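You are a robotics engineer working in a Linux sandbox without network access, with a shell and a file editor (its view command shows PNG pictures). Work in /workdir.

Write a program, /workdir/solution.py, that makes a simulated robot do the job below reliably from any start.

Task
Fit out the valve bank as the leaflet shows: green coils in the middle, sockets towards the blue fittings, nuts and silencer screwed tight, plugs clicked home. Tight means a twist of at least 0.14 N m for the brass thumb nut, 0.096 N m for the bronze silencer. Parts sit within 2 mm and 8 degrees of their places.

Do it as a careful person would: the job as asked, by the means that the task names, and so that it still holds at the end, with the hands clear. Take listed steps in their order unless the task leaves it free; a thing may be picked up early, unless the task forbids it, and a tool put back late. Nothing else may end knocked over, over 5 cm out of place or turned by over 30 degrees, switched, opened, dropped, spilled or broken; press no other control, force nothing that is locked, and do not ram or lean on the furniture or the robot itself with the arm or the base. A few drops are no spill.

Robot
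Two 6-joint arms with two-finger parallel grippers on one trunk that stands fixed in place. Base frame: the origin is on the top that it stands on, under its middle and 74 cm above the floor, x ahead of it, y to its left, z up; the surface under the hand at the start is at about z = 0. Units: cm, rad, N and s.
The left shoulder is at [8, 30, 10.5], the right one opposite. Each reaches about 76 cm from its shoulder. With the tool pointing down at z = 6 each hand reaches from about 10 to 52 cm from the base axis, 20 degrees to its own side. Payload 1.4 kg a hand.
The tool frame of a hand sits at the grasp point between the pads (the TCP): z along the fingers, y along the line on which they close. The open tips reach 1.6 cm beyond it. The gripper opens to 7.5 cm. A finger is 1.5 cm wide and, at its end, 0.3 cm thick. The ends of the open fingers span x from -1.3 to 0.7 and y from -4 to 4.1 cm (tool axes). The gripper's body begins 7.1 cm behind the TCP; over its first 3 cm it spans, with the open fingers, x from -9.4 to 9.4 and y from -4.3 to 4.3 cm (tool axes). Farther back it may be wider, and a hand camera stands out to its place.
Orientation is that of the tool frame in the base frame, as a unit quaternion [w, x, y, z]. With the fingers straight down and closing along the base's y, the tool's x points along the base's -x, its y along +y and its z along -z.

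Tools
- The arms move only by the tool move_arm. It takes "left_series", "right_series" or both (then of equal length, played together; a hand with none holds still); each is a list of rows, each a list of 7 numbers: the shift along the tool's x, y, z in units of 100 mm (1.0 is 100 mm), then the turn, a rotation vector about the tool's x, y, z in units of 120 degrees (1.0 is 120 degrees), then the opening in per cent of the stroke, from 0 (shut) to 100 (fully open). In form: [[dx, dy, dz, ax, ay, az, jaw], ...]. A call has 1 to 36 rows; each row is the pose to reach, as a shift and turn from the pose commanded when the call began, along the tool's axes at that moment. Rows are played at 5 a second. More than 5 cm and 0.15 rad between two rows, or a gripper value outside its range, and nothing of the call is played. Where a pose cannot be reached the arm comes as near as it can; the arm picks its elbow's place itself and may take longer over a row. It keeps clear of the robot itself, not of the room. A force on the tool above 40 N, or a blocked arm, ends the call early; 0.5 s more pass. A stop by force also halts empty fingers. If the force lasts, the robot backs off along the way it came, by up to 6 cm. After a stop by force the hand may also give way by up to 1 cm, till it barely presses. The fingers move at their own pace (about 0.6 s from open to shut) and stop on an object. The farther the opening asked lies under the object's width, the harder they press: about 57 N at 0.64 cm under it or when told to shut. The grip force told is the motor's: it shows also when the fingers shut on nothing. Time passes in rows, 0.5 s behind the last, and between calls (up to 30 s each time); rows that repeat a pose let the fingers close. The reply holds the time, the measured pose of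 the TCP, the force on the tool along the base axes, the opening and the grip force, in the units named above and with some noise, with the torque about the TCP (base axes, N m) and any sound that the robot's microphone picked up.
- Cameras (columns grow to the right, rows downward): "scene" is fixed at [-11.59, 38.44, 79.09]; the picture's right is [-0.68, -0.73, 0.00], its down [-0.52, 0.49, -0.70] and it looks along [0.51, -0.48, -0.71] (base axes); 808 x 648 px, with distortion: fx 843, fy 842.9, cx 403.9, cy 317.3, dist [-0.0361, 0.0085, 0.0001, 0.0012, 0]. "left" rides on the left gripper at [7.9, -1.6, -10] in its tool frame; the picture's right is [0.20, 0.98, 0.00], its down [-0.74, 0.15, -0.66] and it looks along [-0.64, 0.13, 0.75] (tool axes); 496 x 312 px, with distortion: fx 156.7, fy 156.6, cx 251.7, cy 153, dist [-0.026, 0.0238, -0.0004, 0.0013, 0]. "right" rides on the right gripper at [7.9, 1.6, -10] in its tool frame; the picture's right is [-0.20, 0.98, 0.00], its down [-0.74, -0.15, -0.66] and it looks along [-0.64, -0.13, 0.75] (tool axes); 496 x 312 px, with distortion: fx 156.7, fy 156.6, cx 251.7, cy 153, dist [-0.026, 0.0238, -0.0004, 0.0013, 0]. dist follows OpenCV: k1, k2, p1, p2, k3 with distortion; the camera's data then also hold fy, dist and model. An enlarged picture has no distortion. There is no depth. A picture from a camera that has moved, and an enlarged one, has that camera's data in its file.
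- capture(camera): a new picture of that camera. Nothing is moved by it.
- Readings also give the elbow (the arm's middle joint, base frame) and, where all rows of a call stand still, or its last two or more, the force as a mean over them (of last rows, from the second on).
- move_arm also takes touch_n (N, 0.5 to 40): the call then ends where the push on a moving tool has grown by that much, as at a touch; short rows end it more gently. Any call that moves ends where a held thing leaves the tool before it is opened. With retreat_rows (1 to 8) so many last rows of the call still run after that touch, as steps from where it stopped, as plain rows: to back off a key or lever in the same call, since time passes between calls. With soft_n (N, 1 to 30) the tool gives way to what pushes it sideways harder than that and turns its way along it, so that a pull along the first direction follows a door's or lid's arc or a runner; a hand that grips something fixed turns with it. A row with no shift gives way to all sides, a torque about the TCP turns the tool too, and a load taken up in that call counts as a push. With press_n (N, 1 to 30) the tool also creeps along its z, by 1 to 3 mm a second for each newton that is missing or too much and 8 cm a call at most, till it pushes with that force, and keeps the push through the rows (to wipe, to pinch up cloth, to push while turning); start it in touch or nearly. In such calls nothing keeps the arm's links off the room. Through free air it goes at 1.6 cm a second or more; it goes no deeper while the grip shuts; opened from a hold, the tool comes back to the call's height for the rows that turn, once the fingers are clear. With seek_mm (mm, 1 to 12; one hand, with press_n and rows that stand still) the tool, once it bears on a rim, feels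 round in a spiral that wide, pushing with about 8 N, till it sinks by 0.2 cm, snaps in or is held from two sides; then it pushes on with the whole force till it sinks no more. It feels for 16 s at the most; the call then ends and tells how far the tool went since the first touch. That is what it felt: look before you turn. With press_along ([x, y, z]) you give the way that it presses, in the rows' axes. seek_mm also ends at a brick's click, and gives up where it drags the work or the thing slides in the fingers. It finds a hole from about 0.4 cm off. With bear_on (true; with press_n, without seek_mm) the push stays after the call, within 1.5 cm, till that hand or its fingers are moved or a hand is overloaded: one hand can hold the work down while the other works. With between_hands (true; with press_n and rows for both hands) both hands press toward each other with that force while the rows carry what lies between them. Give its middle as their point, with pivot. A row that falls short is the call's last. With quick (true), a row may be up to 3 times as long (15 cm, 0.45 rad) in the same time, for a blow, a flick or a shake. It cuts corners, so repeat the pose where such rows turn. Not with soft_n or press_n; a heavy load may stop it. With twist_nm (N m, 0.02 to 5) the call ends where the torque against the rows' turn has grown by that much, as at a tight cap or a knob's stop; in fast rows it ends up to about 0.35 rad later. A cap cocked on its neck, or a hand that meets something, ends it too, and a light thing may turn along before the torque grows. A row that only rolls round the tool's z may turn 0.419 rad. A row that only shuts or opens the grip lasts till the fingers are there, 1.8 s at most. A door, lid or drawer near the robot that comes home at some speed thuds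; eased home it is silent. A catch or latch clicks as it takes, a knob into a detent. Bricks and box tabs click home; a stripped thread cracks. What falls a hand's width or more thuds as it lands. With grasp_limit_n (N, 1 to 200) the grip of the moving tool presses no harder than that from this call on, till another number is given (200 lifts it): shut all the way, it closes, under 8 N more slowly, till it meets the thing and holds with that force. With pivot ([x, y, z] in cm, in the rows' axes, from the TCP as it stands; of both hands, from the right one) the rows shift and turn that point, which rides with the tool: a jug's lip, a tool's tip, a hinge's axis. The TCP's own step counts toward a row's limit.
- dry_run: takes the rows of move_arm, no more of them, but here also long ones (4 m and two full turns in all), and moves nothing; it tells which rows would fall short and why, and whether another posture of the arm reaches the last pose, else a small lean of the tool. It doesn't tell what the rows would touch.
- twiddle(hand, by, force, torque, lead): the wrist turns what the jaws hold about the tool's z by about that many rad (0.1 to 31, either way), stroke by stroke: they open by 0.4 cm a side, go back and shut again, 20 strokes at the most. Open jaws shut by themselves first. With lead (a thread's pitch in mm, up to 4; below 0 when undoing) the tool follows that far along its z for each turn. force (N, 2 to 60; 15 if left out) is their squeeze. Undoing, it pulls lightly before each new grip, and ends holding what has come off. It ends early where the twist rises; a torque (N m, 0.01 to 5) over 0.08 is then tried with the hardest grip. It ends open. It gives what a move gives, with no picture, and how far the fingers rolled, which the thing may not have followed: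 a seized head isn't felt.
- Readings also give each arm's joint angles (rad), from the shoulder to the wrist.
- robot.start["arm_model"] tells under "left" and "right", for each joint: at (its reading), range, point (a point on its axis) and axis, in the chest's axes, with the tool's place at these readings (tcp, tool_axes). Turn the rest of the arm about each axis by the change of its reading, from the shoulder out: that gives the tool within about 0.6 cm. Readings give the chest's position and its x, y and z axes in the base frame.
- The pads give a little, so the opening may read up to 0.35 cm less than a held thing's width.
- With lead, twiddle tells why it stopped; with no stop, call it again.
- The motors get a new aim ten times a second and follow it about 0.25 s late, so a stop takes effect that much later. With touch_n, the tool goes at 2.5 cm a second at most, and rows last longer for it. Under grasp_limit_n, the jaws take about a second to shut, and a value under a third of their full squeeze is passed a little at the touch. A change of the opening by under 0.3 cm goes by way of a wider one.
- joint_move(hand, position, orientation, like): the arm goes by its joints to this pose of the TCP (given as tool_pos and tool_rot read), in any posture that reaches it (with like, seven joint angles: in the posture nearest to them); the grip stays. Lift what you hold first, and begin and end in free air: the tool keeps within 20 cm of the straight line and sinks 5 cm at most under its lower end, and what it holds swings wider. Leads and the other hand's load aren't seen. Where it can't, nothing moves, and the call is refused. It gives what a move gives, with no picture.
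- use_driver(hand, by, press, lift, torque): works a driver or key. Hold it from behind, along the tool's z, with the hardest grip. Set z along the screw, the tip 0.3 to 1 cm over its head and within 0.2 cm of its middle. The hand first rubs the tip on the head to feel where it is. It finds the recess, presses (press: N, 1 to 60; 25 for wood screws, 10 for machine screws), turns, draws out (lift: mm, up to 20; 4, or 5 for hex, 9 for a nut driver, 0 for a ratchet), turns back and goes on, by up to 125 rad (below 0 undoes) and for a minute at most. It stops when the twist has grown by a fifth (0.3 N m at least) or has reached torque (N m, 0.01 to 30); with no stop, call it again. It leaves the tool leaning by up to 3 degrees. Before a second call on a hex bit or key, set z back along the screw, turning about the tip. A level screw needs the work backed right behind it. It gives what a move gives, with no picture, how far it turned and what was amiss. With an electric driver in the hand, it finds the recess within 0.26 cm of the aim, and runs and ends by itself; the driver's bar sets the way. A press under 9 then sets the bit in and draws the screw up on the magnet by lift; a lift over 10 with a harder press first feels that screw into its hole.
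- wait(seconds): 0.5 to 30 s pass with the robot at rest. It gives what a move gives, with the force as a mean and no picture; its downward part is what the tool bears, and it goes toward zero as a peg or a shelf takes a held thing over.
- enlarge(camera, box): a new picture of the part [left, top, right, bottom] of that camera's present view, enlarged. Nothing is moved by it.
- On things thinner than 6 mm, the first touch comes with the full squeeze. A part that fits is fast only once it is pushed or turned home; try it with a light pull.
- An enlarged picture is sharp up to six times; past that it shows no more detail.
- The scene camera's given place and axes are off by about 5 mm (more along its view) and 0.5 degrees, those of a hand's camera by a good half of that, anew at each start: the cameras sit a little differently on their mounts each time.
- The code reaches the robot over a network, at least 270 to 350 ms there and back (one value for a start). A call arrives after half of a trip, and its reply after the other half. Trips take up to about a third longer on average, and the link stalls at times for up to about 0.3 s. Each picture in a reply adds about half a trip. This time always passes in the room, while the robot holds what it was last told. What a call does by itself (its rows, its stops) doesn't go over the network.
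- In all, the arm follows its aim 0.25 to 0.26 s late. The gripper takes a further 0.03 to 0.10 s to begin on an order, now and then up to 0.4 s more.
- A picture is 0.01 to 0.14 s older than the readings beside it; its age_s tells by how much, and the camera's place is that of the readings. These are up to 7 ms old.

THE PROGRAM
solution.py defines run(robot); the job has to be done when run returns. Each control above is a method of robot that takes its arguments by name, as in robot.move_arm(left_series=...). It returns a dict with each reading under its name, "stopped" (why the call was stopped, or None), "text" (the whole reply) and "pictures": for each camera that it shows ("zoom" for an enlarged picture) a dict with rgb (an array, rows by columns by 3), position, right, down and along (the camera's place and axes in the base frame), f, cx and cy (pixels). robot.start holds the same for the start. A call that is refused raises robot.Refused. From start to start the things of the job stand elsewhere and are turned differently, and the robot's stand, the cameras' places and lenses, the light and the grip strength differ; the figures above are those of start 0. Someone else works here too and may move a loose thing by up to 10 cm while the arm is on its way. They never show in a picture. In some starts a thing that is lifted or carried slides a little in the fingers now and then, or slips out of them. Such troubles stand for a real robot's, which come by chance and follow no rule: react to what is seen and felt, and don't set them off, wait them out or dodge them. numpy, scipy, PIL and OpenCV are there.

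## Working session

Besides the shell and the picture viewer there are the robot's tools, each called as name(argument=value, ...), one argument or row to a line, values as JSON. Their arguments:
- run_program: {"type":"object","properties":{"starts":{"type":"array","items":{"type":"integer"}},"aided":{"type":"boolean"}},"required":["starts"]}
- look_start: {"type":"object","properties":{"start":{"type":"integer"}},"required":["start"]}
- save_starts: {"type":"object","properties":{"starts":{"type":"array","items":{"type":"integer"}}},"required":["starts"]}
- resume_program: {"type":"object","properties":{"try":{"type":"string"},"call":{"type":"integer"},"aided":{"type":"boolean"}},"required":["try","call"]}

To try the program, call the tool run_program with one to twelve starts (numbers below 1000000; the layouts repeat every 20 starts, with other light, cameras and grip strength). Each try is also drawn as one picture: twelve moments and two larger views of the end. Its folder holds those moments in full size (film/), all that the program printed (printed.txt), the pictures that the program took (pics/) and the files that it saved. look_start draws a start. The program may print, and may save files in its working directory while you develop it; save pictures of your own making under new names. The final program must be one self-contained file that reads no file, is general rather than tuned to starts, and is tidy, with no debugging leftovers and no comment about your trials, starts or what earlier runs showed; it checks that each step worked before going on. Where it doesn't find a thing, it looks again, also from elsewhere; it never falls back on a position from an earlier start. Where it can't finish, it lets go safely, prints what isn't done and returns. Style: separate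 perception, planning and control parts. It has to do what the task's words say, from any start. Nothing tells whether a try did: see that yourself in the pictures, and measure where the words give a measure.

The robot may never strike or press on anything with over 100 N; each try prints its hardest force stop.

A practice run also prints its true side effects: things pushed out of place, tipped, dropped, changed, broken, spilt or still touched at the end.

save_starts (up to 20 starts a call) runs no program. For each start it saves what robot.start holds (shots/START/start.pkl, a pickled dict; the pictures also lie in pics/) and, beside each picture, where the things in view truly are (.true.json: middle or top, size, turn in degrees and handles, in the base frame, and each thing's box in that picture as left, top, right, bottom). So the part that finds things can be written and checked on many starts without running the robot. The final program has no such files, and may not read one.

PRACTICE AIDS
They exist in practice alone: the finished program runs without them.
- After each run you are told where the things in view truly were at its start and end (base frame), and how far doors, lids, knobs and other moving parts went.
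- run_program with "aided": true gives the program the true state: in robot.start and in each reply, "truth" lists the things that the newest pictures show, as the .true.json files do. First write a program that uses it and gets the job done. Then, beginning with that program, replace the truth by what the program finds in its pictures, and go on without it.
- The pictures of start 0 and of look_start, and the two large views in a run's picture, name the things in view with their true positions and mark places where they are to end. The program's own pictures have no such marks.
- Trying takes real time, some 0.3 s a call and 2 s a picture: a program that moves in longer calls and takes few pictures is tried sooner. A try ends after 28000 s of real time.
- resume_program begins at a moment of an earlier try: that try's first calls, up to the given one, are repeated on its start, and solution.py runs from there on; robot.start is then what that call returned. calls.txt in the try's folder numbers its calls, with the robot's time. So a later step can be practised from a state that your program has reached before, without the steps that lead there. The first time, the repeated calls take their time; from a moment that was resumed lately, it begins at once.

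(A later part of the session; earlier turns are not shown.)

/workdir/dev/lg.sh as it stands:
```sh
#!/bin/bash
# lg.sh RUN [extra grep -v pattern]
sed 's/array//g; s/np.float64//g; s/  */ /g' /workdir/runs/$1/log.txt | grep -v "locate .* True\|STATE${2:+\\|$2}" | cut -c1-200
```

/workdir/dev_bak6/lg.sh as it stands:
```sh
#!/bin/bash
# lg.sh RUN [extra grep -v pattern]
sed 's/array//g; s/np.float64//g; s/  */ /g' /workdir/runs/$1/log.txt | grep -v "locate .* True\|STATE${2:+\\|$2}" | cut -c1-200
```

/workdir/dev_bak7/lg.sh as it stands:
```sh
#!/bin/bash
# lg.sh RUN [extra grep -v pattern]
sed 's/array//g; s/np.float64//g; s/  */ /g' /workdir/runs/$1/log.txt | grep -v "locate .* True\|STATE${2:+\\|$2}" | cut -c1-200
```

run_program(
  starts=[80,81,82,83,84,85,86,87,88,89],
  aided=true,
)

```text
start 80: the program ran to its end; ended at 3495 s after 1534 calls; force stops 0; side effects: none; picture: runs/031_start80/film.png
truly, at the start (base frame, cm): black valve coil middle [29.9, 11.0, 3.0], turned -90.0 degrees; green valve coil middle [29.9, 17.5, 3.0], turned -90.0 degrees; green valve coil middle [39.8, 11.2, 3.0], turned 15.0 degrees; black valve coil middle [41.4, 17.5, 3.0], turned -90.0 degrees; brass thumb nut middle [37.6, -10.0, 2.2], turned 94.0 degrees; brass thumb nut middle [20.0, -23.8, 0.7], turned 127.0 degrees; brass thumb nut middle [37.5, -22.4, 2.2], turned 103.0 degrees; brass thumb nut middle [41.6, -33.3, 2.2], turned 53.0 degrees; orange indicator plug middle [30.2, -26.5, 3.2], turned 116.0 degrees; orange indicator plug middle [48.5, -17.7, 3.2], turned 26.0 degrees; orange indicator plug middle [51.6, -26.3, 1.1], turned -30.0 degrees; orange indicator plug middle [19.2, -30.2, 1.7], turned 159.0 degrees; bronze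 silencer middle [23.4, -28.0, 3.3], turned 152.0 degrees; blue work shirt middle [32.6, 38.8, 4.4], its own corners (two of the hem, then the upper outer ends) [[23.3, 38.0, 0.3], [33.6, 40.5, 0.2], [24.5, 26.4, 1.2], [25.8, 44.7, 0.1]], the middle of its top edge [43.4, 35.6, 0.5], 12% lying open; grey work shirt middle [33.8, -52.1, 4.6], its own corners (two of the hem, then the upper outer ends) [[43.3, -56.3, 0.2], [40.4, -54.5, 0.2], [43.5, -48.2, 3.1], [43.3, -49.4, 0.4]], the middle of its top edge [28.0, -49.9, 8.0], 12% lying open; valve board middle [35.9, -7.5, 1.4], turned -90.0 degrees
truly, at the end (base frame, cm): black valve coil middle [30.6, 2.8, 5.5], turned -90.0 degrees; green valve coil middle [30.6, -2.4, 5.5], turned -89.0 degrees; green valve coil middle [30.6, -7.5, 5.5], turned -90.0 degrees; black valve coil middle [30.6, -12.8, 5.5], turned -90.0 degrees; brass thumb nut middle [32.1, -2.3, 7.7], turned 65.0 degrees; brass thumb nut middle [32.1, -7.5, 7.7], turned 86.0 degrees; brass thumb nut middle [32.1, 2.9, 7.7], turned -45.0 degrees; brass thumb nut middle [2.2, -10.3, 1.1], turned 6.0 degrees; orange indicator plug middle [30.2, -26.5, 3.2], turned 116.0 degrees; orange indicator plug middle [48.5, -17.7, 3.2], turned 26.0 degrees; orange indicator plug middle [51.6, -26.3, 1.1], turned -30.0 degrees; orange indicator plug middle [19.2, -30.2, 1.7], turned 159.0 degrees; bronze silencer middle [23.4, -28.0, 3.3], turned 152.0 degrees; blue work shirt middle [32.6, 38.8, 4.4], its own corners (two of the hem, then the upper outer ends) [[23.3, 38.0, 0.3], [33.6, 40.5, 0.2], [24.5, 26.4, 1.2], [25.8, 44.7, 0.1]], the middle of its top edge [43.4, 35.6, 0.5], 12% lying open; grey work shirt middle [33.8, -52.1, 4.6], its own corners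 (two of the hem, then the upper outer ends) [[43.3, -56.3, 0.2], [40.4, -54.5, 0.2], [43.5, -48.2, 3.1], [43.3, -49.4, 0.4]], the middle of its top edge [28.0, -49.9, 8.0], 12% lying open; valve manifold middle [29.7, -7.5, 4.8], turned -90.0 degrees
nut 1: dropped
nut 1: the nut is not where it was
nut 1: dropped
nut 1: dropped
nut 4: no nut is found
nut 4: no nut is found
nut 4: no nut is found
nut 4: no nut is found
nut 4: no nut is found
nut 4: no nut is found
nut 4: no nut is found
nut 4: no nut is found
nut 4: no nut is found
nut 4: no nut is found
nut 4: no nut is found
nut 4: no nut is found
nut 4: no nut is found
Not done: nut 4, plug 1, plug 2, plug 3, plug 4, silencer.

start 81: the program ran to its end; ended at 3459 s after 1643 calls; force stops 0; side effects: none; picture: runs/031_start81/film.png
truly, at the start (base frame, cm): black valve coil middle [29.9, 21.0, 3.0], turned -90.0 degrees; green valve coil middle [29.9, 27.5, 3.0], turned -90.0 degrees; green valve coil middle [41.4, 21.0, 3.0], turned -90.0 degrees; black valve coil middle [44.7, 28.8, 3.0], turned 39.0 degrees; brass thumb nut middle [47.3, -2.3, 2.2], turned -57.0 degrees; brass thumb nut middle [39.2, -8.8, 2.2], turned 37.0 degrees; brass thumb nut middle [37.2, 1.6, 2.2], turned 10.0 degrees; brass thumb nut middle [43.2, -23.6, 2.2], turned 149.0 degrees; orange indicator plug middle [36.2, -27.5, 1.1], turned -88.0 degrees; orange indicator plug middle [23.6, -27.3, 1.7], turned 85.0 degrees; orange indicator plug middle [37.6, 7.0, 3.2], turned 171.0 degrees; orange indicator plug middle [31.1, -20.6, 3.2], turned -109.0 degrees; bronze silencer middle [40.5, 12.4, 3.3], turned -162.0 degrees; grey work shirt middle [33.8, -42.1, 4.6], its own corners (two of the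 hem, then the upper outer ends) [[43.3, -46.3, 0.2], [40.4, -44.5, 0.2], [43.5, -38.2, 3.1], [43.3, -39.4, 0.4]], the middle of its top edge [28.0, -39.9, 8.0], 12% lying open; blue work shirt middle [32.6, 48.8, 4.4], its own corners (two of the hem, then the upper outer ends) [[23.3, 48.0, 0.3], [33.6, 50.5, 0.2], [24.5, 36.4, 1.2], [25.8, 54.7, 0.1]], the middle of its top edge [43.4, 45.6, 0.5], 12% lying open; valve board middle [35.9, 2.5, 1.4], turned -90.0 degrees
truly, at the end (base frame, cm): black valve coil middle [30.6, 12.9, 5.5], turned -90.0 degrees; green valve coil middle [30.5, 7.7, 5.5], turned -91.0 degrees; green valve coil middle [30.6, 2.5, 5.5], turned -91.0 degrees; black valve coil middle [30.5, -2.7, 5.5], turned -89.0 degrees; brass thumb nut middle [32.1, 2.5, 7.7], turned -105.0 degrees; brass thumb nut middle [32.1, 7.7, 7.7], turned 141.0 degrees; brass thumb nut middle [32.1, 12.9, 7.7], turned -7.0 degrees; brass thumb nut middle [32.0, -2.7, 7.7], turned 180.0 degrees; orange indicator plug middle [28.8, 2.5, 6.4], turned 180.0 degrees; orange indicator plug middle [28.8, 7.7, 6.4], turned -1.0 degrees; orange indicator plug middle [28.9, 12.9, 6.3], turned 180.0 degrees; orange indicator plug middle [28.8, -2.7, 6.4], turned 0.0 degrees; bronze silencer middle [32.0, -8.1, 5.0], turned 31.0 degrees; grey work shirt middle [33.8, -42.1, 4.6], its own corners (two of the hem, then the upper outer ends) [[43.3, -46.3, 0.2], [40.4, -44.5, 0.2], [43.4, -37.9, 3.2], [43.3, -39.5, 0.4]], the middle of its top edge [27.9, -39.9, 7.9], 12% lying open; blue work shirt middle [32.6, 48.8, 4.4], its own corners (two of the hem, then the upper outer ends) [[23.3, 48.0, 0.3], [33.6, 50.5, 0.2], [24.5, 36.4, 1.2], [25.8, 54.7, 0.1]], the middle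 of its top edge [43.4, 45.6, 0.5], 12% lying open; valve manifold middle [29.7, 2.5, 4.8], turned -90.0 degrees
coil 1: the black coil has moved in the fingers
nut 2: dropped
nut 2: dropped
nut 2: dropped
nut 3: the nut is not in the hand as it should be
nut 4: the nut is not where it was
plug 2: dropped
plug 2: the right arm did not get there: it fell short
plug 2: dropped
plug 2: dropped
plug 2: the plug is not where it was
silencer: dropped
silencer: dropped
The valve bank is fitted out.

start 82: the program ran to its end; ended at 494 s after 264 calls; force stops 0; side effects: none; picture: runs/031_start82/film.png
truly, at the start (base frame, cm): black valve coil middle [24.9, 16.0, 3.0], turned -90.0 degrees; green valve coil middle [16.0, 24.2, 1.5], turned -2.0 degrees; green valve coil middle [40.6, 15.9, 3.0], turned 149.0 degrees; black valve coil middle [43.4, 28.6, 1.5], turned 71.0 degrees; brass thumb nut middle [39.6, -16.6, 2.2], turned -141.0 degrees; brass thumb nut middle [32.6, 22.2, 2.2], turned 140.0 degrees; brass thumb nut middle [41.3, -9.6, 2.2], turned 148.0 degrees; brass thumb nut middle [35.4, 4.5, 2.2], turned 117.0 degrees; orange indicator plug middle [36.1, -27.2, 3.2], turned 121.0 degrees; orange indicator plug middle [18.3, -22.0, 3.2], turned -48.0 degrees; orange indicator plug middle [19.6, -33.8, 1.1], turned -175.0 degrees; orange indicator plug middle [42.8, -28.0, 3.2], turned 170.0 degrees; bronze silencer middle [26.2, -21.0, 3.3], turned -83.0 degrees; blue work shirt middle [27.6, 43.8, 4.4], its own corners (two of the hem, then the upper outer ends) [[18.3, 43.0, 0.3], [28.6, 45.5, 0.2], [19.5, 31.4, 1.2], [20.8, 49.7, 0.1]], the middle of its top edge [38.4, 40.6, 0.5], 12% lying open; grey work shirt middle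 [28.8, -47.1, 4.6], its own corners (two of the hem, then the upper outer ends) [[38.3, -51.3, 0.2], [35.4, -49.5, 0.2], [38.5, -43.2, 3.1], [38.3, -44.4, 0.4]], the middle of its top edge [23.0, -44.9, 8.0], 12% lying open; valve leaflet middle [56.8, -6.9, 13.3], turned -89.0 degrees
truly, at the end (base frame, cm): black valve coil middle [25.6, 7.9, 5.5], turned -90.0 degrees; green valve coil middle [25.6, 2.7, 5.5], turned -91.0 degrees; green valve coil middle [25.6, -2.5, 5.5], turned -89.0 degrees; black valve coil middle [25.6, -7.7, 5.5], turned -90.0 degrees; brass thumb nut middle [39.6, -16.6, 2.2], turned -141.0 degrees; brass thumb nut middle [32.5, 22.2, 2.2], turned 141.0 degrees; brass thumb nut middle [41.3, -9.6, 2.2], turned 148.0 degrees; brass thumb nut middle [35.4, 4.5, 2.2], turned 117.0 degrees; orange indicator plug middle [36.1, -27.2, 3.2], turned 121.0 degrees; orange indicator plug middle [18.3, -22.0, 3.2], turned -48.0 degrees; orange indicator plug middle [19.6, -33.8, 1.1], turned -175.0 degrees; orange indicator plug middle [42.8, -28.0, 3.2], turned 170.0 degrees; bronze silencer middle [26.2, -21.0, 3.3], turned -83.0 degrees; blue work shirt middle [27.6, 43.8, 4.4], its own corners (two of the hem, then the upper outer ends) [[18.3, 43.0, 0.3], [28.6, 45.5, 0.2], [19.5, 31.4, 1.2], [20.8, 49.7, 0.1]], the middle of its top edge [38.4, 40.6, 0.5], 12% lying open; grey work shirt middle [28.8, -47.1, 4.6], its own corners (two of the hem, then the upper outer ends) [[38.3, -51.3, 0.2], [35.4, -49.5, 0.2], [38.5, -43.2, 3.1], [38.3, -44.4, 0.4]], the middle of its top edge [23.0, -44.9, 8.0], 12% lying open; valve manifold middle [24.7, -2.5, 4.8], turned -90.0 degrees
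coil 1: dropped
coil 2: dropped
coil 3: dropped
coil 4: dropped
The valve bank is fitted out.

start 83: the program ran to its end; ended at 2192 s after 1079 calls; force stops 0; side effects: none; picture: runs/031_start83/film.png
truly, at the start (base frame, cm): black valve coil middle [29.9, 21.0, 3.0], turned -90.0 degrees; green valve coil middle [25.4, 29.2, 3.0], turned 144.0 degrees; green valve coil middle [41.4, 21.0, 3.0], turned -90.0 degrees; black valve coil middle [41.4, 27.5, 3.0], turned -90.0 degrees; brass thumb nut middle [43.0, 4.2, 2.2], turned -132.0 degrees; brass thumb nut middle [50.2, -17.2, 0.7], turned 110.0 degrees; brass thumb nut middle [38.7, -22.9, 2.2], turned -115.0 degrees; brass thumb nut middle [40.8, 12.7, 2.2], turned -71.0 degrees; orange indicator plug middle [47.6, -5.8, 3.2], turned -168.0 degrees; orange indicator plug middle [24.1, -27.7, 1.7], turned 6.0 degrees; orange indicator plug middle [47.5, -28.9, 1.1], turned 6.0 degrees; orange indicator plug middle [30.8, -23.3, 3.2], turned -170.0 degrees; bronze silencer middle [20.0, -14.1, 1.8], turned -5.0 degrees; grey work shirt middle [33.8, -42.1, 4.6], its own corners (two of the hem, then the upper outer ends) [[43.3, -46.3, 0.2], [40.4, -44.5, 0.2], [43.5, -38.2, 3.1], [43.3, -39.4, 0.4]], the middle of its top edge [28.0, -39.9, 8.0], 12% lying open; blue work shirt middle [32.6, 48.8, 4.4], its own corners (two of the hem, then the upper outer ends) [[23.3, 48.0, 0.3], [33.6, 50.5, 0.2], [24.5, 36.4, 1.2], [25.8, 54.7, 0.1]], the middle of its top edge [43.4, 45.6, 0.5], 12% lying open; valve leaflet middle [62.2, 15.0, 13.3], turned -89.0 degrees
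truly, at the end (base frame, cm): black valve coil middle [30.7, 12.9, 5.5], turned -92.0 degrees; green valve coil middle [30.7, 7.7, 5.5], turned -91.0 degrees; green valve coil middle [30.6, 2.5, 5.5], turned -91.0 degrees; black valve coil middle [30.5, -2.7, 5.5], turned -89.0 degrees; brass thumb nut middle [32.1, 12.9, 7.7], turned 166.0 degrees; brass thumb nut middle [32.1, -2.7, 7.7], turned 151.0 degrees; orange indicator plug middle [28.8, -2.7, 6.3], turned -1.0 degrees; orange indicator plug middle [28.9, 12.9, 6.3], turned -2.0 degrees; orange indicator plug middle [28.9, 2.5, 6.4], turned 90.0 degrees; orange indicator plug middle [29.0, 7.7, 6.3], turned -179.0 degrees; bronze silencer middle [32.1, -8.1, 5.0], turned -30.0 degrees; grey work shirt middle [33.8, -42.1, 4.6], its own corners (two of the hem, then the upper outer ends) [[43.3, -46.3, 0.2], [40.4, -44.5, 0.2], [43.5, -38.2, 3.1], [43.3, -39.4, 0.4]], the middle of its top edge [28.0, -39.9, 8.0], 12% lying open; blue work shirt middle [32.6, 48.8, 4.4], its own corners (two of the hem, then the upper outer ends) [[23.3, 48.0, 0.3], [33.6, 50.5, 0.2], [24.4, 36.3, 0.9], [25.8, 54.7, 0.1]], the middle of its top edge [43.4, 45.6, 0.5], 12% lying open; valve leaflet middle [62.2, 15.0, 13.3], turned -89.0 degrees; valve manifold middle [29.7, 2.5, 4.8], turned -90.0 degrees; valve board middle [35.9, 2.5, 1.4], turned -90.0 degrees
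nut 1: dropped
nut 1: dropped
nut 2: dropped
plug 1: the plug is not where it was
plug 1: dropped
plug 1: dropped
plug 1: dropped
plug 3: the plug is not where it was
The valve bank is fitted out.

start 84: the program ran to its end; ended at 532 s after 297 calls; force stops 0; side effects: none; picture: runs/031_start84/film.png
truly, at the start (base frame, cm): black valve coil middle [29.9, 31.0, 3.0], turned -90.0 degrees; green valve coil middle [27.6, 37.2, 3.0], turned 150.0 degrees; green valve coil middle [41.4, 31.0, 3.0], turned -90.0 degrees; black valve coil middle [41.0, 39.0, 3.0], turned -15.0 degrees; brass thumb nut middle [49.7, 17.6, 1.1], turned -90.0 degrees; brass thumb nut middle [39.1, 7.6, 2.2], turned -133.0 degrees; brass thumb nut middle [38.4, 18.7, 2.2], turned -60.0 degrees; brass thumb nut middle [20.5, -17.7, 0.7], turned 159.0 degrees; orange indicator plug middle [34.2, -9.8, 3.2], turned 72.0 degrees; orange indicator plug middle [48.3, -5.2, 3.2], turned 36.0 degrees; orange indicator plug middle [46.5, 4.9, 3.2], turned -128.0 degrees; orange indicator plug middle [43.4, -17.6, 1.1], turned -7.0 degrees; bronze silencer middle [37.3, -1.0, 3.3], turned 64.0 degrees; grey work shirt middle [33.8, -32.1, 4.6], its own corners (two of the hem, then the upper outer ends) [[43.3, -36.3, 0.2], [40.4, -34.5, 0.2], [43.5, -28.2, 3.0], [43.3, -29.4, 0.4]], the middle of its top edge [27.9, -29.9, 7.9], 12% lying open; valve board middle [35.9, 12.5, 1.4], turned -90.0 degrees; valve manifold middle [29.7, 12.5, 4.8], turned -90.0 degrees
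truly, at the end (base frame, cm): black valve coil middle [30.6, 7.3, 5.5], turned -90.0 degrees; green valve coil middle [30.6, 12.5, 5.5], turned -90.0 degrees; green valve coil middle [30.6, 17.7, 5.5], turned -90.0 degrees; black valve coil middle [30.6, 22.9, 5.5], turned -90.0 degrees; brass thumb nut middle [49.7, 17.6, 1.1], turned -90.0 degrees; brass thumb nut middle [39.1, 7.6, 2.2], turned -133.0 degrees; brass thumb nut middle [38.4, 18.7, 2.2], turned -60.0 degrees; brass thumb nut middle [20.5, -17.7, 0.7], turned 159.0 degrees; orange indicator plug middle [34.2, -9.8, 3.2], turned 71.0 degrees; orange indicator plug middle [48.3, -5.2, 3.2], turned 36.0 degrees; orange indicator plug middle [46.5, 4.9, 3.2], turned -128.0 degrees; orange indicator plug middle [43.4, -17.6, 1.1], turned -7.0 degrees; bronze silencer middle [37.3, -1.0, 3.3], turned 64.0 degrees; grey work shirt middle [33.8, -32.1, 4.6], its own corners (two of the hem, then the upper outer ends) [[43.3, -36.3, 0.2], [40.4, -34.5, 0.2], [43.5, -28.2, 3.1], [43.3, -29.4, 0.4]], the middle of its top edge [27.9, -29.9, 7.9], 12% lying open; blue work shirt middle [32.6, 58.8, 4.4], its own corners (two of the hem, then the upper outer ends) [[23.3, 58.0, 0.3], [33.6, 60.5, 0.2], [24.5, 46.4, 1.2], [25.8, 64.7, 0.1]], the middle of its top edge [43.4, 55.6, 0.5], 12% lying open; valve manifold middle [29.7, 12.5, 4.8], turned -90.0 degrees
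coil 1: dropped
coil 1: dropped
coil 2: dropped
coil 4: the left arm did not get there: it fell short
coil 4: the black coil is not where it was
The valve bank is fitted out.

start 85: the program ran to its end; ended at 1483 s after 690 calls; force stops 0; side effects: none; picture: runs/031_start85/film.png
truly, at the start (base frame, cm): black valve coil middle [28.0, 29.6, 3.0], turned 102.0 degrees; green valve coil middle [27.5, 37.5, 3.0], turned -170.0 degrees; green valve coil middle [45.4, 25.0, 3.0], turned -65.0 degrees; black valve coil middle [47.4, 37.6, 3.0], turned 178.0 degrees; brass thumb nut middle [38.4, 24.2, 2.2], turned 95.0 degrees; brass thumb nut middle [39.9, -4.6, 2.2], turned -75.0 degrees; brass thumb nut middle [18.2, -5.1, 0.7], turned 25.0 degrees; brass thumb nut middle [39.6, 7.1, 2.2], turned 113.0 degrees; orange indicator plug middle [37.1, -17.8, 1.1], turned -131.0 degrees; orange indicator plug middle [21.4, -14.5, 1.7], turned 22.0 degrees; orange indicator plug middle [44.3, -8.7, 3.2], turned 42.0 degrees; orange indicator plug middle [39.6, -11.2, 3.2], turned -164.0 degrees; bronze silencer middle [25.9, -16.2, 1.8], turned -74.0 degrees; grey work shirt middle [33.8, -32.1, 4.6], its own corners (two of the hem, then the upper outer ends) [[43.3, -36.3, 0.2], [40.4, -34.5, 0.2], [43.5, -28.2, 3.1], [43.3, -29.4, 0.4]], the middle of its top edge [27.9, -29.9, 7.9], 12% lying open; valve board middle [35.9, 12.5, 1.4], turned -90.0 degrees; valve manifold middle [29.7, 12.5, 4.8], turned -90.0 degrees
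truly, at the end (base frame, cm): black valve coil middle [13.8, 9.0, 1.5], turned -106.0 degrees; green valve coil middle [30.6, 12.5, 5.5], turned -90.0 degrees; green valve coil middle [30.6, 17.7, 5.5], turned -91.0 degrees; black valve coil middle [30.6, 22.9, 5.5], turned -91.0 degrees; brass thumb nut middle [38.4, 24.2, 2.2], turned 95.0 degrees; brass thumb nut middle [39.9, -4.6, 2.2], turned -75.0 degrees; brass thumb nut middle [18.2, -5.1, 0.7], turned 25.0 degrees; brass thumb nut middle [39.6, 7.1, 2.2], turned 113.0 degrees; orange indicator plug middle [44.3, -8.7, 3.2], turned 42.0 degrees; orange indicator plug middle [39.6, -11.2, 3.2], turned -164.0 degrees; grey work shirt middle [33.8, -32.1, 4.6], its own corners (two of the hem, then the upper outer ends) [[43.3, -36.3, 0.2], [40.4, -34.5, 0.2], [43.5, -28.2, 3.0], [43.3, -29.4, 0.4]], the middle of its top edge [27.9, -29.9, 7.9], 12% lying open; blue work shirt middle [32.6, 58.8, 4.4], its own corners (two of the hem, then the upper outer ends) [[23.3, 58.0, 0.3], [33.6, 60.5, 0.2], [24.5, 46.4, 1.2], [25.8, 64.7, 0.1]], the middle of its top edge [43.4, 55.6, 0.5], 12% lying open; valve manifold middle [29.7, 12.5, 4.8], turned -90.0 degrees; valve board middle [35.9, 12.5, 1.4], turned -90.0 degrees; valve leaflet middle [61.5, 16.8, 13.3], turned -92.0 degrees
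coil 2: dropped
coil 2: dropped
coil 3: the left arm did not get there: stopped in row 8 (left hand): the held thing left the tool; the commanded pose is now the measured one
coil 4: dropped
coil 4: dropped
coil 4: the black coil is not where it was
coil 4: the black coil looks different each time
coil 4: the black coil looks different each time
coil 4: the black coil looks different each time
coil 4: the left arm did not get there: it fell short
coil 4: the black coil is not where it was
coil 4: the black coil is not where it was
coil 4: the black coil is not where it was
coil 4: the left arm did not get there: it fell short
coil 4: the black coil is not where it was
coil 4: the black coil is not in the hand as it should be
Not done: coil 4.

start 86: the program ran to its end; ended at 2128 s after 1083 calls; force stops 0; side effects: none; picture: runs/031_start86/film.png
truly, at the start (base frame, cm): black valve coil middle [29.9, 26.0, 3.0], turned -90.0 degrees; green valve coil middle [29.9, 32.5, 3.0], turned -90.0 degrees; green valve coil middle [41.4, 26.0, 3.0], turned -90.0 degrees; black valve coil middle [41.4, 32.5, 3.0], turned -90.0 degrees; brass thumb nut middle [48.6, 32.3, 2.2], turned 91.0 degrees; brass thumb nut middle [37.1, 18.0, 2.2], turned 87.0 degrees; brass thumb nut middle [27.1, -8.4, 2.2], turned 96.0 degrees; brass thumb nut middle [38.6, -17.9, 2.2], turned -79.0 degrees; orange indicator plug middle [48.1, -15.1, 3.2], turned -166.0 degrees; orange indicator plug middle [41.6, -22.2, 1.7], turned -13.0 degrees; orange indicator plug middle [28.1, -23.9, 1.1], turned -8.0 degrees; orange indicator plug middle [38.3, 8.6, 3.2], turned 32.0 degrees; bronze silencer middle [43.3, -15.8, 3.3], turned 8.0 degrees; grey work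 shirt middle [33.8, -37.1, 4.6], its own corners (two of the hem, then the upper outer ends) [[43.3, -41.3, 0.2], [40.4, -39.5, 0.2], [43.5, -33.2, 3.0], [43.3, -34.4, 0.4]], the middle of its top edge [28.0, -34.9, 8.0], 12% lying open; valve board middle [35.9, 7.5, 1.4], turned -90.0 degrees; valve manifold middle [29.7, 7.5, 4.8], turned -90.0 degrees
truly, at the end (base frame, cm): black valve coil middle [30.6, 17.9, 5.5], turned -91.0 degrees; green valve coil middle [30.6, 12.7, 5.5], turned -90.0 degrees; green valve coil middle [30.6, 7.5, 5.5], turned -91.0 degrees; black valve coil middle [30.6, 2.3, 5.5], turned -91.0 degrees; brass thumb nut middle [32.1, 17.9, 7.7], turned 76.0 degrees; brass thumb nut middle [32.1, 12.7, 7.7], turned 103.0 degrees; brass thumb nut middle [32.1, 7.5, 7.7], turned 164.0 degrees; brass thumb nut middle [32.1, 2.3, 7.7], turned 129.0 degrees; orange indicator plug middle [28.9, 12.7, 6.3], turned 92.0 degrees; orange indicator plug middle [28.9, 17.9, 6.3], turned 90.0 degrees; orange indicator plug middle [28.8, 2.3, 6.4], turned 90.0 degrees; orange indicator plug middle [28.8, 7.5, 6.4], turned -1.0 degrees; bronze silencer middle [32.1, -3.1, 5.0], turned -30.0 degrees; grey work shirt middle [33.6, -37.0, 4.4], its own corners (two of the hem, then the upper outer ends) [[43.3, -41.3, 0.2], [40.4, -39.5, 0.2], [43.5, -33.0, 3.2], [43.3, -34.5, 0.4]], the middle of its top edge [26.8, -34.9, 6.6], 13% lying open; blue work shirt middle [32.6, 53.8, 4.4], its own corners (two of the hem, then the upper outer ends) [[23.3, 53.0, 0.3], [33.6, 55.5, 0.2], [24.5, 41.4, 1.2], [25.8, 59.7, 0.1]], the middle of its top edge [43.4, 50.6, 0.5], 12% lying open; valve manifold middle [29.7, 7.5, 4.8], turned -90.0 degrees
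nut 1: dropped
nut 1: dropped
nut 3: dropped
nut 3: the nut is not where it was
plug 1: dropped
plug 1: dropped
plug 1: dropped
plug 2: the plug is not where it was
plug 4: the plug is not where it was
silencer: dropped
The valve bank is fitted out.

start 87: the program ran to its end; ended at 3197 s after 1497 calls; force stops 0; side effects: none; picture: runs/031_start87/film.png
truly, at the start (base frame, cm): black valve coil middle [29.9, 21.0, 3.0], turned -90.0 degrees; green valve coil middle [28.0, 28.3, 3.0], turned -70.0 degrees; green valve coil middle [41.4, 21.0, 3.0], turned -90.0 degrees; black valve coil middle [41.4, 27.5, 3.0], turned -90.0 degrees; brass thumb nut middle [47.5, 25.7, 2.2], turned -43.0 degrees; brass thumb nut middle [43.3, -21.1, 2.2], turned 165.0 degrees; brass thumb nut middle [21.4, -14.0, 0.7], turned 147.0 degrees; brass thumb nut middle [38.1, -11.3, 2.2], turned 162.0 degrees; orange indicator plug middle [36.0, -26.4, 1.7], turned 162.0 degrees; orange indicator plug middle [20.5, -18.4, 1.7], turned 64.0 degrees; orange indicator plug middle [28.6, -28.2, 1.1], turned 70.0 degrees; orange indicator plug middle [24.1, -27.3, 1.7], turned 36.0 degrees; bronze silencer middle [27.6, -16.2, 3.4], turned 175.0 degrees; grey work shirt middle [33.8, -42.1, 4.6], its own corners (two of the hem, then the upper outer ends) [[43.3, -46.3, 0.2], [40.4, -44.5, 0.2], [43.5, -38.2, 3.1], [43.3, -39.4, 0.4]], the middle of its top edge [28.0, -39.9, 8.0], 12% lying open; blue work shirt middle [32.6, 48.8, 4.4], its own corners (two of the hem, then the upper outer ends) [[23.3, 48.0, 0.3], [33.6, 50.5, 0.2], [24.5, 36.4, 1.2], [25.8, 54.7, 0.1]], the middle of its top edge [43.4, 45.6, 0.5], 12% lying open; valve board middle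 [35.9, 2.5, 1.4], turned -90.0 degrees
truly, at the end (base frame, cm): black valve coil middle [30.6, -2.7, 5.5], turned -90.0 degrees; green valve coil middle [30.5, 7.7, 5.5], turned -90.0 degrees; green valve coil middle [30.5, 2.5, 5.5], turned -90.0 degrees; black valve coil middle [30.5, 12.9, 5.5], turned -90.0 degrees; brass thumb nut middle [32.1, 12.9, 7.7], turned 34.0 degrees; brass thumb nut middle [4.4, 1.7, 1.1], turned -28.0 degrees; brass thumb nut middle [32.1, 7.7, 7.7], turned -96.0 degrees; brass thumb nut middle [32.1, 2.5, 7.7], turned 52.0 degrees; orange indicator plug middle [36.0, -26.4, 1.7], turned 162.0 degrees; orange indicator plug middle [20.5, -18.4, 1.7], turned 64.0 degrees; orange indicator plug middle [28.6, -28.2, 1.1], turned 70.0 degrees; orange indicator plug middle [24.1, -27.3, 1.7], turned 36.0 degrees; bronze silencer middle [27.6, -16.2, 3.4], turned 175.0 degrees; grey work shirt middle [33.8, -42.1, 4.6], its own corners (two of the hem, then the upper outer ends) [[43.3, -46.3, 0.2], [40.4, -44.5, 0.2], [43.5, -38.2, 3.1], [43.3, -39.4, 0.4]], the middle of its top edge [28.0, -39.9, 8.0], 12% lying open; blue work shirt middle [32.6, 48.8, 4.4], its own corners (two of the hem, then the upper outer ends) [[23.3, 48.0, 0.3], [33.6, 50.5, 0.2], [24.5, 36.4, 1.2], [25.8, 54.7, 0.1]], the middle of its top edge [43.4, 45.6, 0.5], 12% lying open; valve manifold middle [29.7, 2.5, 4.8], turned -90.0 degrees
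nut 3: the nut is not where it was
nut 3: dropped
nut 3: dropped
nut 3: dropped
nut 4: no nut is found
nut 4: no nut is found
nut 4: no nut is found
nut 4: no nut is found
nut 4: no nut is found
nut 4: no nut is found
nut 4: no nut is found
nut 4: no nut is found
nut 4: no nut is found
nut 4: no nut is found
nut 4: no nut is found
nut 4: no nut is found
nut 4: no nut is found
Not done: nut 4, plug 1, plug 2, plug 3, plug 4, silencer.

start 88: the program ran to its end; ended at 419 s after 256 calls; force stops 0; side effects: none; picture: runs/031_start88/film.png
truly, at the start (base frame, cm): black valve coil middle [29.9, 21.0, 3.0], turned -90.0 degrees; green valve coil middle [29.9, 27.5, 3.0], turned -90.0 degrees; green valve coil middle [41.4, 21.0, 3.0], turned -90.0 degrees; black valve coil middle [41.4, 27.5, 3.0], turned -90.0 degrees; brass thumb nut middle [51.2, -21.2, 0.7], turned -174.0 degrees; brass thumb nut middle [38.7, -5.2, 2.2], turned -79.0 degrees; brass thumb nut middle [38.2, 9.8, 2.2], turned -1.0 degrees; brass thumb nut middle [46.9, -16.3, 2.2], turned -101.0 degrees; orange indicator plug middle [40.3, -24.4, 3.2], turned -136.0 degrees; orange indicator plug middle [38.1, -19.8, 3.2], turned -105.0 degrees; orange indicator plug middle [23.3, -16.9, 3.2], turned 7.0 degrees; orange indicator plug middle [48.3, -6.3, 3.2], turned -158.0 degrees; bronze silencer middle [45.4, -24.0, 3.3], turned -87.0 degrees; grey work shirt middle [33.8, -42.1, 4.6], its own corners (two of the hem, then the upper outer ends) [[43.3, -46.3, 0.2], [40.4, -44.5, 0.2], [43.5, -38.2, 3.1], [43.3, -39.4, 0.4]], the middle of its top edge [28.0, -39.9, 8.0], 12% lying open; blue work shirt middle [32.6, 48.8, 4.4], its own corners (two of the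 hem, then the upper outer ends) [[23.3, 48.0, 0.3], [33.6, 50.5, 0.2], [24.5, 36.4, 1.2], [25.8, 54.7, 0.1]], the middle of its top edge [43.4, 45.6, 0.5], 12% lying open; valve board middle [35.9, 2.5, 1.4], turned -90.0 degrees
truly, at the end (base frame, cm): black valve coil middle [30.6, 12.9, 5.5], turned -91.0 degrees; green valve coil middle [30.6, 7.7, 5.5], turned -90.0 degrees; green valve coil middle [30.6, 2.5, 5.5], turned -91.0 degrees; black valve coil middle [30.6, -2.7, 5.5], turned -90.0 degrees; brass thumb nut middle [51.2, -21.2, 0.7], turned -174.0 degrees; brass thumb nut middle [38.7, -5.2, 2.2], turned -79.0 degrees; brass thumb nut middle [38.2, 9.8, 2.2], turned -1.0 degrees; brass thumb nut middle [46.9, -16.3, 2.2], turned -101.0 degrees; orange indicator plug middle [40.3, -24.4, 3.2], turned -136.0 degrees; orange indicator plug middle [38.1, -19.8, 3.2], turned -105.0 degrees; orange indicator plug middle [23.3, -16.9, 3.2], turned 7.0 degrees; orange indicator plug middle [48.3, -6.3, 3.2], turned -158.0 degrees; bronze silencer middle [45.4, -24.0, 3.3], turned -87.0 degrees; grey work shirt middle [33.8, -42.1, 4.6], its own corners (two of the hem, then the upper outer ends) [[43.3, -46.3, 0.2], [40.4, -44.5, 0.2], [43.5, -38.2, 3.1], [43.3, -39.4, 0.4]], the middle of its top edge [28.0, -39.9, 8.0], 12% lying open; blue work shirt middle [32.6, 48.8, 4.4], its own corners (two of the hem, then the upper outer ends) [[23.3, 48.0, 0.3], [33.6, 50.5, 0.2], [24.5, 36.4, 1.2], [25.8, 54.7, 0.1]], the middle of its top edge [43.4, 45.6, 0.5], 12% lying open; valve manifold middle [29.7, 2.5, 4.8], turned -90.0 degrees
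coil 1: dropped
coil 3: dropped
coil 3: dropped
coil 4: dropped
The valve bank is fitted out.

start 89: the program ran to its end; ended at 5109 s after 2282 calls; force stops 0; side effects: none; picture: runs/031_start89/film.png
truly, at the start (base frame, cm): black valve coil middle [23.0, 19.5, 3.0], turned -109.0 degrees; green valve coil middle [24.9, 27.5, 3.0], turned -90.0 degrees; green valve coil middle [36.4, 21.0, 3.0], turned -90.0 degrees; black valve coil middle [44.1, 24.9, 3.0], turned 24.0 degrees; brass thumb nut middle [44.5, 31.7, 0.7], turned -81.0 degrees; brass thumb nut middle [37.0, -12.1, 2.2], turned 123.0 degrees; brass thumb nut middle [36.3, 6.5, 2.2], turned 71.0 degrees; brass thumb nut middle [38.6, 0.6, 2.2], turned 93.0 degrees; orange indicator plug middle [32.9, -7.6, 3.2], turned -19.0 degrees; orange indicator plug middle [13.2, -22.5, 1.7], turned -142.0 degrees; orange indicator plug middle [18.6, -15.9, 3.2], turned -89.0 degrees; orange indicator plug middle [32.0, 9.8, 3.2], turned -71.0 degrees; bronze silencer middle [39.9, -20.2, 3.3], turned -136.0 degrees; grey work shirt middle [28.8, -42.1, 4.6], its own corners (two of the hem, then the upper outer ends) [[38.3, -46.3, 0.2], [35.4, -44.5, 0.2], [38.5, -38.2, 3.1], [38.3, -39.4, 0.4]], the middle of its top edge [23.0, -39.9, 8.0], 12% lying open; blue work shirt middle [27.6, 48.8, 4.4], its own corners (two of the hem, then the upper outer ends) [[18.3, 48.0, 0.3], [28.6, 50.5, 0.2], [19.5, 36.4, 1.2], [20.8, 54.7, 0.1]], the middle of its top edge [38.4, 45.6, 0.5], 12% lying open; valve board middle [30.9, 2.5, 1.4], turned -90.0 degrees
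truly, at the end (base frame, cm): black valve coil middle [25.6, -2.7, 5.5], turned -91.0 degrees; green valve coil middle [25.7, 7.7, 5.5], turned -90.0 degrees; green valve coil middle [25.7, 2.5, 5.5], turned -89.0 degrees; black valve coil middle [25.7, 12.9, 5.5], turned -90.0 degrees; brass thumb nut middle [27.1, 7.7, 7.7], turned 163.0 degrees; brass thumb nut middle [27.1, 2.5, 7.7], turned -101.0 degrees; brass thumb nut middle [27.1, -2.7, 7.7], turned -77.0 degrees; brass thumb nut middle [27.1, 12.9, 7.7], turned -145.0 degrees; orange indicator plug middle [23.9, 12.9, 6.3], turned 179.0 degrees; orange indicator plug middle [-1.5, 6.5, 1.1], turned 39.0 degrees; orange indicator plug middle [23.9, 7.7, 6.3], turned 179.0 degrees; orange indicator plug middle [23.9, 2.4, 6.4], turned 90.0 degrees; grey work shirt middle [28.8, -42.1, 4.6], its own corners (two of the hem, then the upper outer ends) [[38.3, -46.3, 0.2], [35.4, -44.5, 0.2], [38.5, -38.2, 3.1], [38.3, -39.4, 0.4]], the middle of its top edge [23.0, -39.9, 8.0], 12% lying open; blue work shirt middle [27.6, 48.8, 4.4], its own corners (two of the hem, then the upper outer ends) [[18.3, 48.0, 0.3], [28.6, 50.5, 0.2], [19.5, 36.4, 1.2], [20.8, 54.7, 0.1]], the middle of its top edge [38.4, 45.6, 0.5], 12% lying open; valve manifold middle [24.8, 2.5, 4.8], turned -90.0 degrees; valve board middle [30.9, 2.5, 1.4], turned -90.0 degrees
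nut 2: dropped
nut 3: dropped
nut 3: dropped
nut 4: the nut is not where it was
nut 4: the left arm did not get there: it fell short
nut 4: the nut is not where it was
plug 1: dropped
plug 1: dropped
plug 1: the plug is not where it was
plug 1: dropped
plug 4: no plug is found
plug 4: no plug is found
plug 4: no plug is found
plug 4: no plug is found
plug 4: no plug is found
plug 4: no plug is found
plug 4: no plug is found
plug 4: no plug is found
plug 4: no plug is found
plug 4: no plug is found
plug 4: no plug is found
plug 4: no plug is found
plug 4: no plug is found
Not done: plug 4, silencer.
```

```bash
cd /workdir/dev; for s in 80 87 89; do echo == $s; ./lg.sh 031_start$s | grep "DROP\|!! \|# recov\|shove" | head -24; done
```

```text
== 80
186 341 !! DROP nut 8 15 [-0.41 -4.76 11.49]
188 344 !! nut 1: dropped
193 347 # recovered; missing [0, 0, 0, 0, 0]
205 392 !! nut 1: the nut is not where it was
210 396 # recovered; missing [0, 0, 0, 0, 0]
220 429 !! DROP nut 18 19 [ -1.85 -11.29 6.53]
222 432 !! nut 1: dropped
226 436 # recovered; missing [0, 0, 0, 0, 0]
236 464 !! DROP nut 3 19 [-3.26 -4.59 10.51]
238 467 !! nut 1: dropped
241 470 # recovered; missing [0, 0, 0, 1, 0]
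810 1819 !! nut 4: no nut is found
813 1822 # recovered; missing [0, 0, 0, 1, 0]
870 1954 !! nut 4: no nut is found
873 1958 # recovered; missing [0, 0, 0, 1, 0]
930 2097 !! nut 4: no nut is found
933 2100 # recovered; missing [0, 0, 0, 1, 0]
990 2239 !! nut 4: no nut is found
993 2243 # recovered; missing [0, 0, 0, 1, 0]
1050 2374 !! nut 4: no nut is found
1053 2378 # recovered; missing [0, 0, 0, 1, 0]
1110 2515 !! nut 4: no nut is found
1113 2518 # recovered; missing [0, 0, 0, 1, 0]
1170 2658 !! nut 4: no nut is found
== 87
352 670 !! nut 3: the nut is not where it was
356 675 # recovered; missing [0, 0, 0, 0, 0]
365 697 !! DROP nut 22 26 [-15.67 -8.05 6. ]
367 699 !! nut 3: dropped
371 703 # recovered; missing [0, 0, 0, 0, 0]
401 765 !! DROP nut 6 12 [-5.17 -0.72 11.43]
403 767 !! nut 3: dropped
407 770 # recovered; missing [0, 0, 0, 0, 0]
420 809 !! DROP nut 20 24 [ -3.43 -10.58 9.06]
422 811 !! nut 3: dropped
425 814 # recovered; missing [0, 0, 0, 1, 0]
773 1596 !! nut 4: no nut is found
776 1599 # recovered; missing [0, 0, 0, 1, 0]
833 1730 !! nut 4: no nut is found
836 1733 # recovered; missing [0, 0, 0, 1, 0]
893 1864 !! nut 4: no nut is found
896 1867 # recovered; missing [0, 0, 0, 1, 0]
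953 1993 !! nut 4: no nut is found
956 1996 # recovered; missing [0, 0, 0, 1, 0]
1013 2128 !! nut 4: no nut is found
1016 2131 # recovered; missing [0, 0, 0, 1, 0]
1073 2265 !! nut 4: no nut is found
1076 2268 # recovered; missing [0, 0, 0, 1, 0]
1133 2394 !! nut 4: no nut is found
== 89
252 473 !! DROP nut 6 10 [ 4.02 4.79 11.53]
254 475 !! nut 2: dropped
258 478 # recovered; missing [0, 0, 0, 0, 0]
354 700 !! DROP nut 4 22 [ 10.55 -14.01 11.39]
356 703 !! nut 3: dropped
360 706 # recovered; missing [0, 0, 0, 0, 0]
369 731 !! DROP nut 12 14 [ 1.82 -0.13 10.71]
371 733 !! nut 3: dropped
376 736 # recovered; missing [0, 0, 0, 0, 0]
389 771 # shove True [ 3.6 -2.9 5.22]
473 957 # shove False [7.67 6.3 2.57]
477 971 !! nut 4: the nut is not where it was
480 977 # recovered; missing [0, 0, 0, 1, 0]
483 981 # shove False [7.67 6.23 2.6 ]
486 999 !! nut 4: the left arm did not get there: it fell short
490 1002 # recovered; missing [0, 0, 0, 0, 0]
490 1002 # shove False [7.68 6.34 2.59]
493 1015 !! nut 4: the nut is not where it was
497 1020 # recovered; missing [0, 0, 0, 0, 0]
497 1020 # shove False [7.7 6.34 2.58]
655 1368 !! DROP plug 9 16 [-0.26 0.14 13.89]
657 1370 !! plug 1: dropped
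661 1373 # recovered; missing [0, 0, 0, 0, 0]
671 1395 !! DROP plug 4 10 [ 4.31 -0.08 13.51]
```

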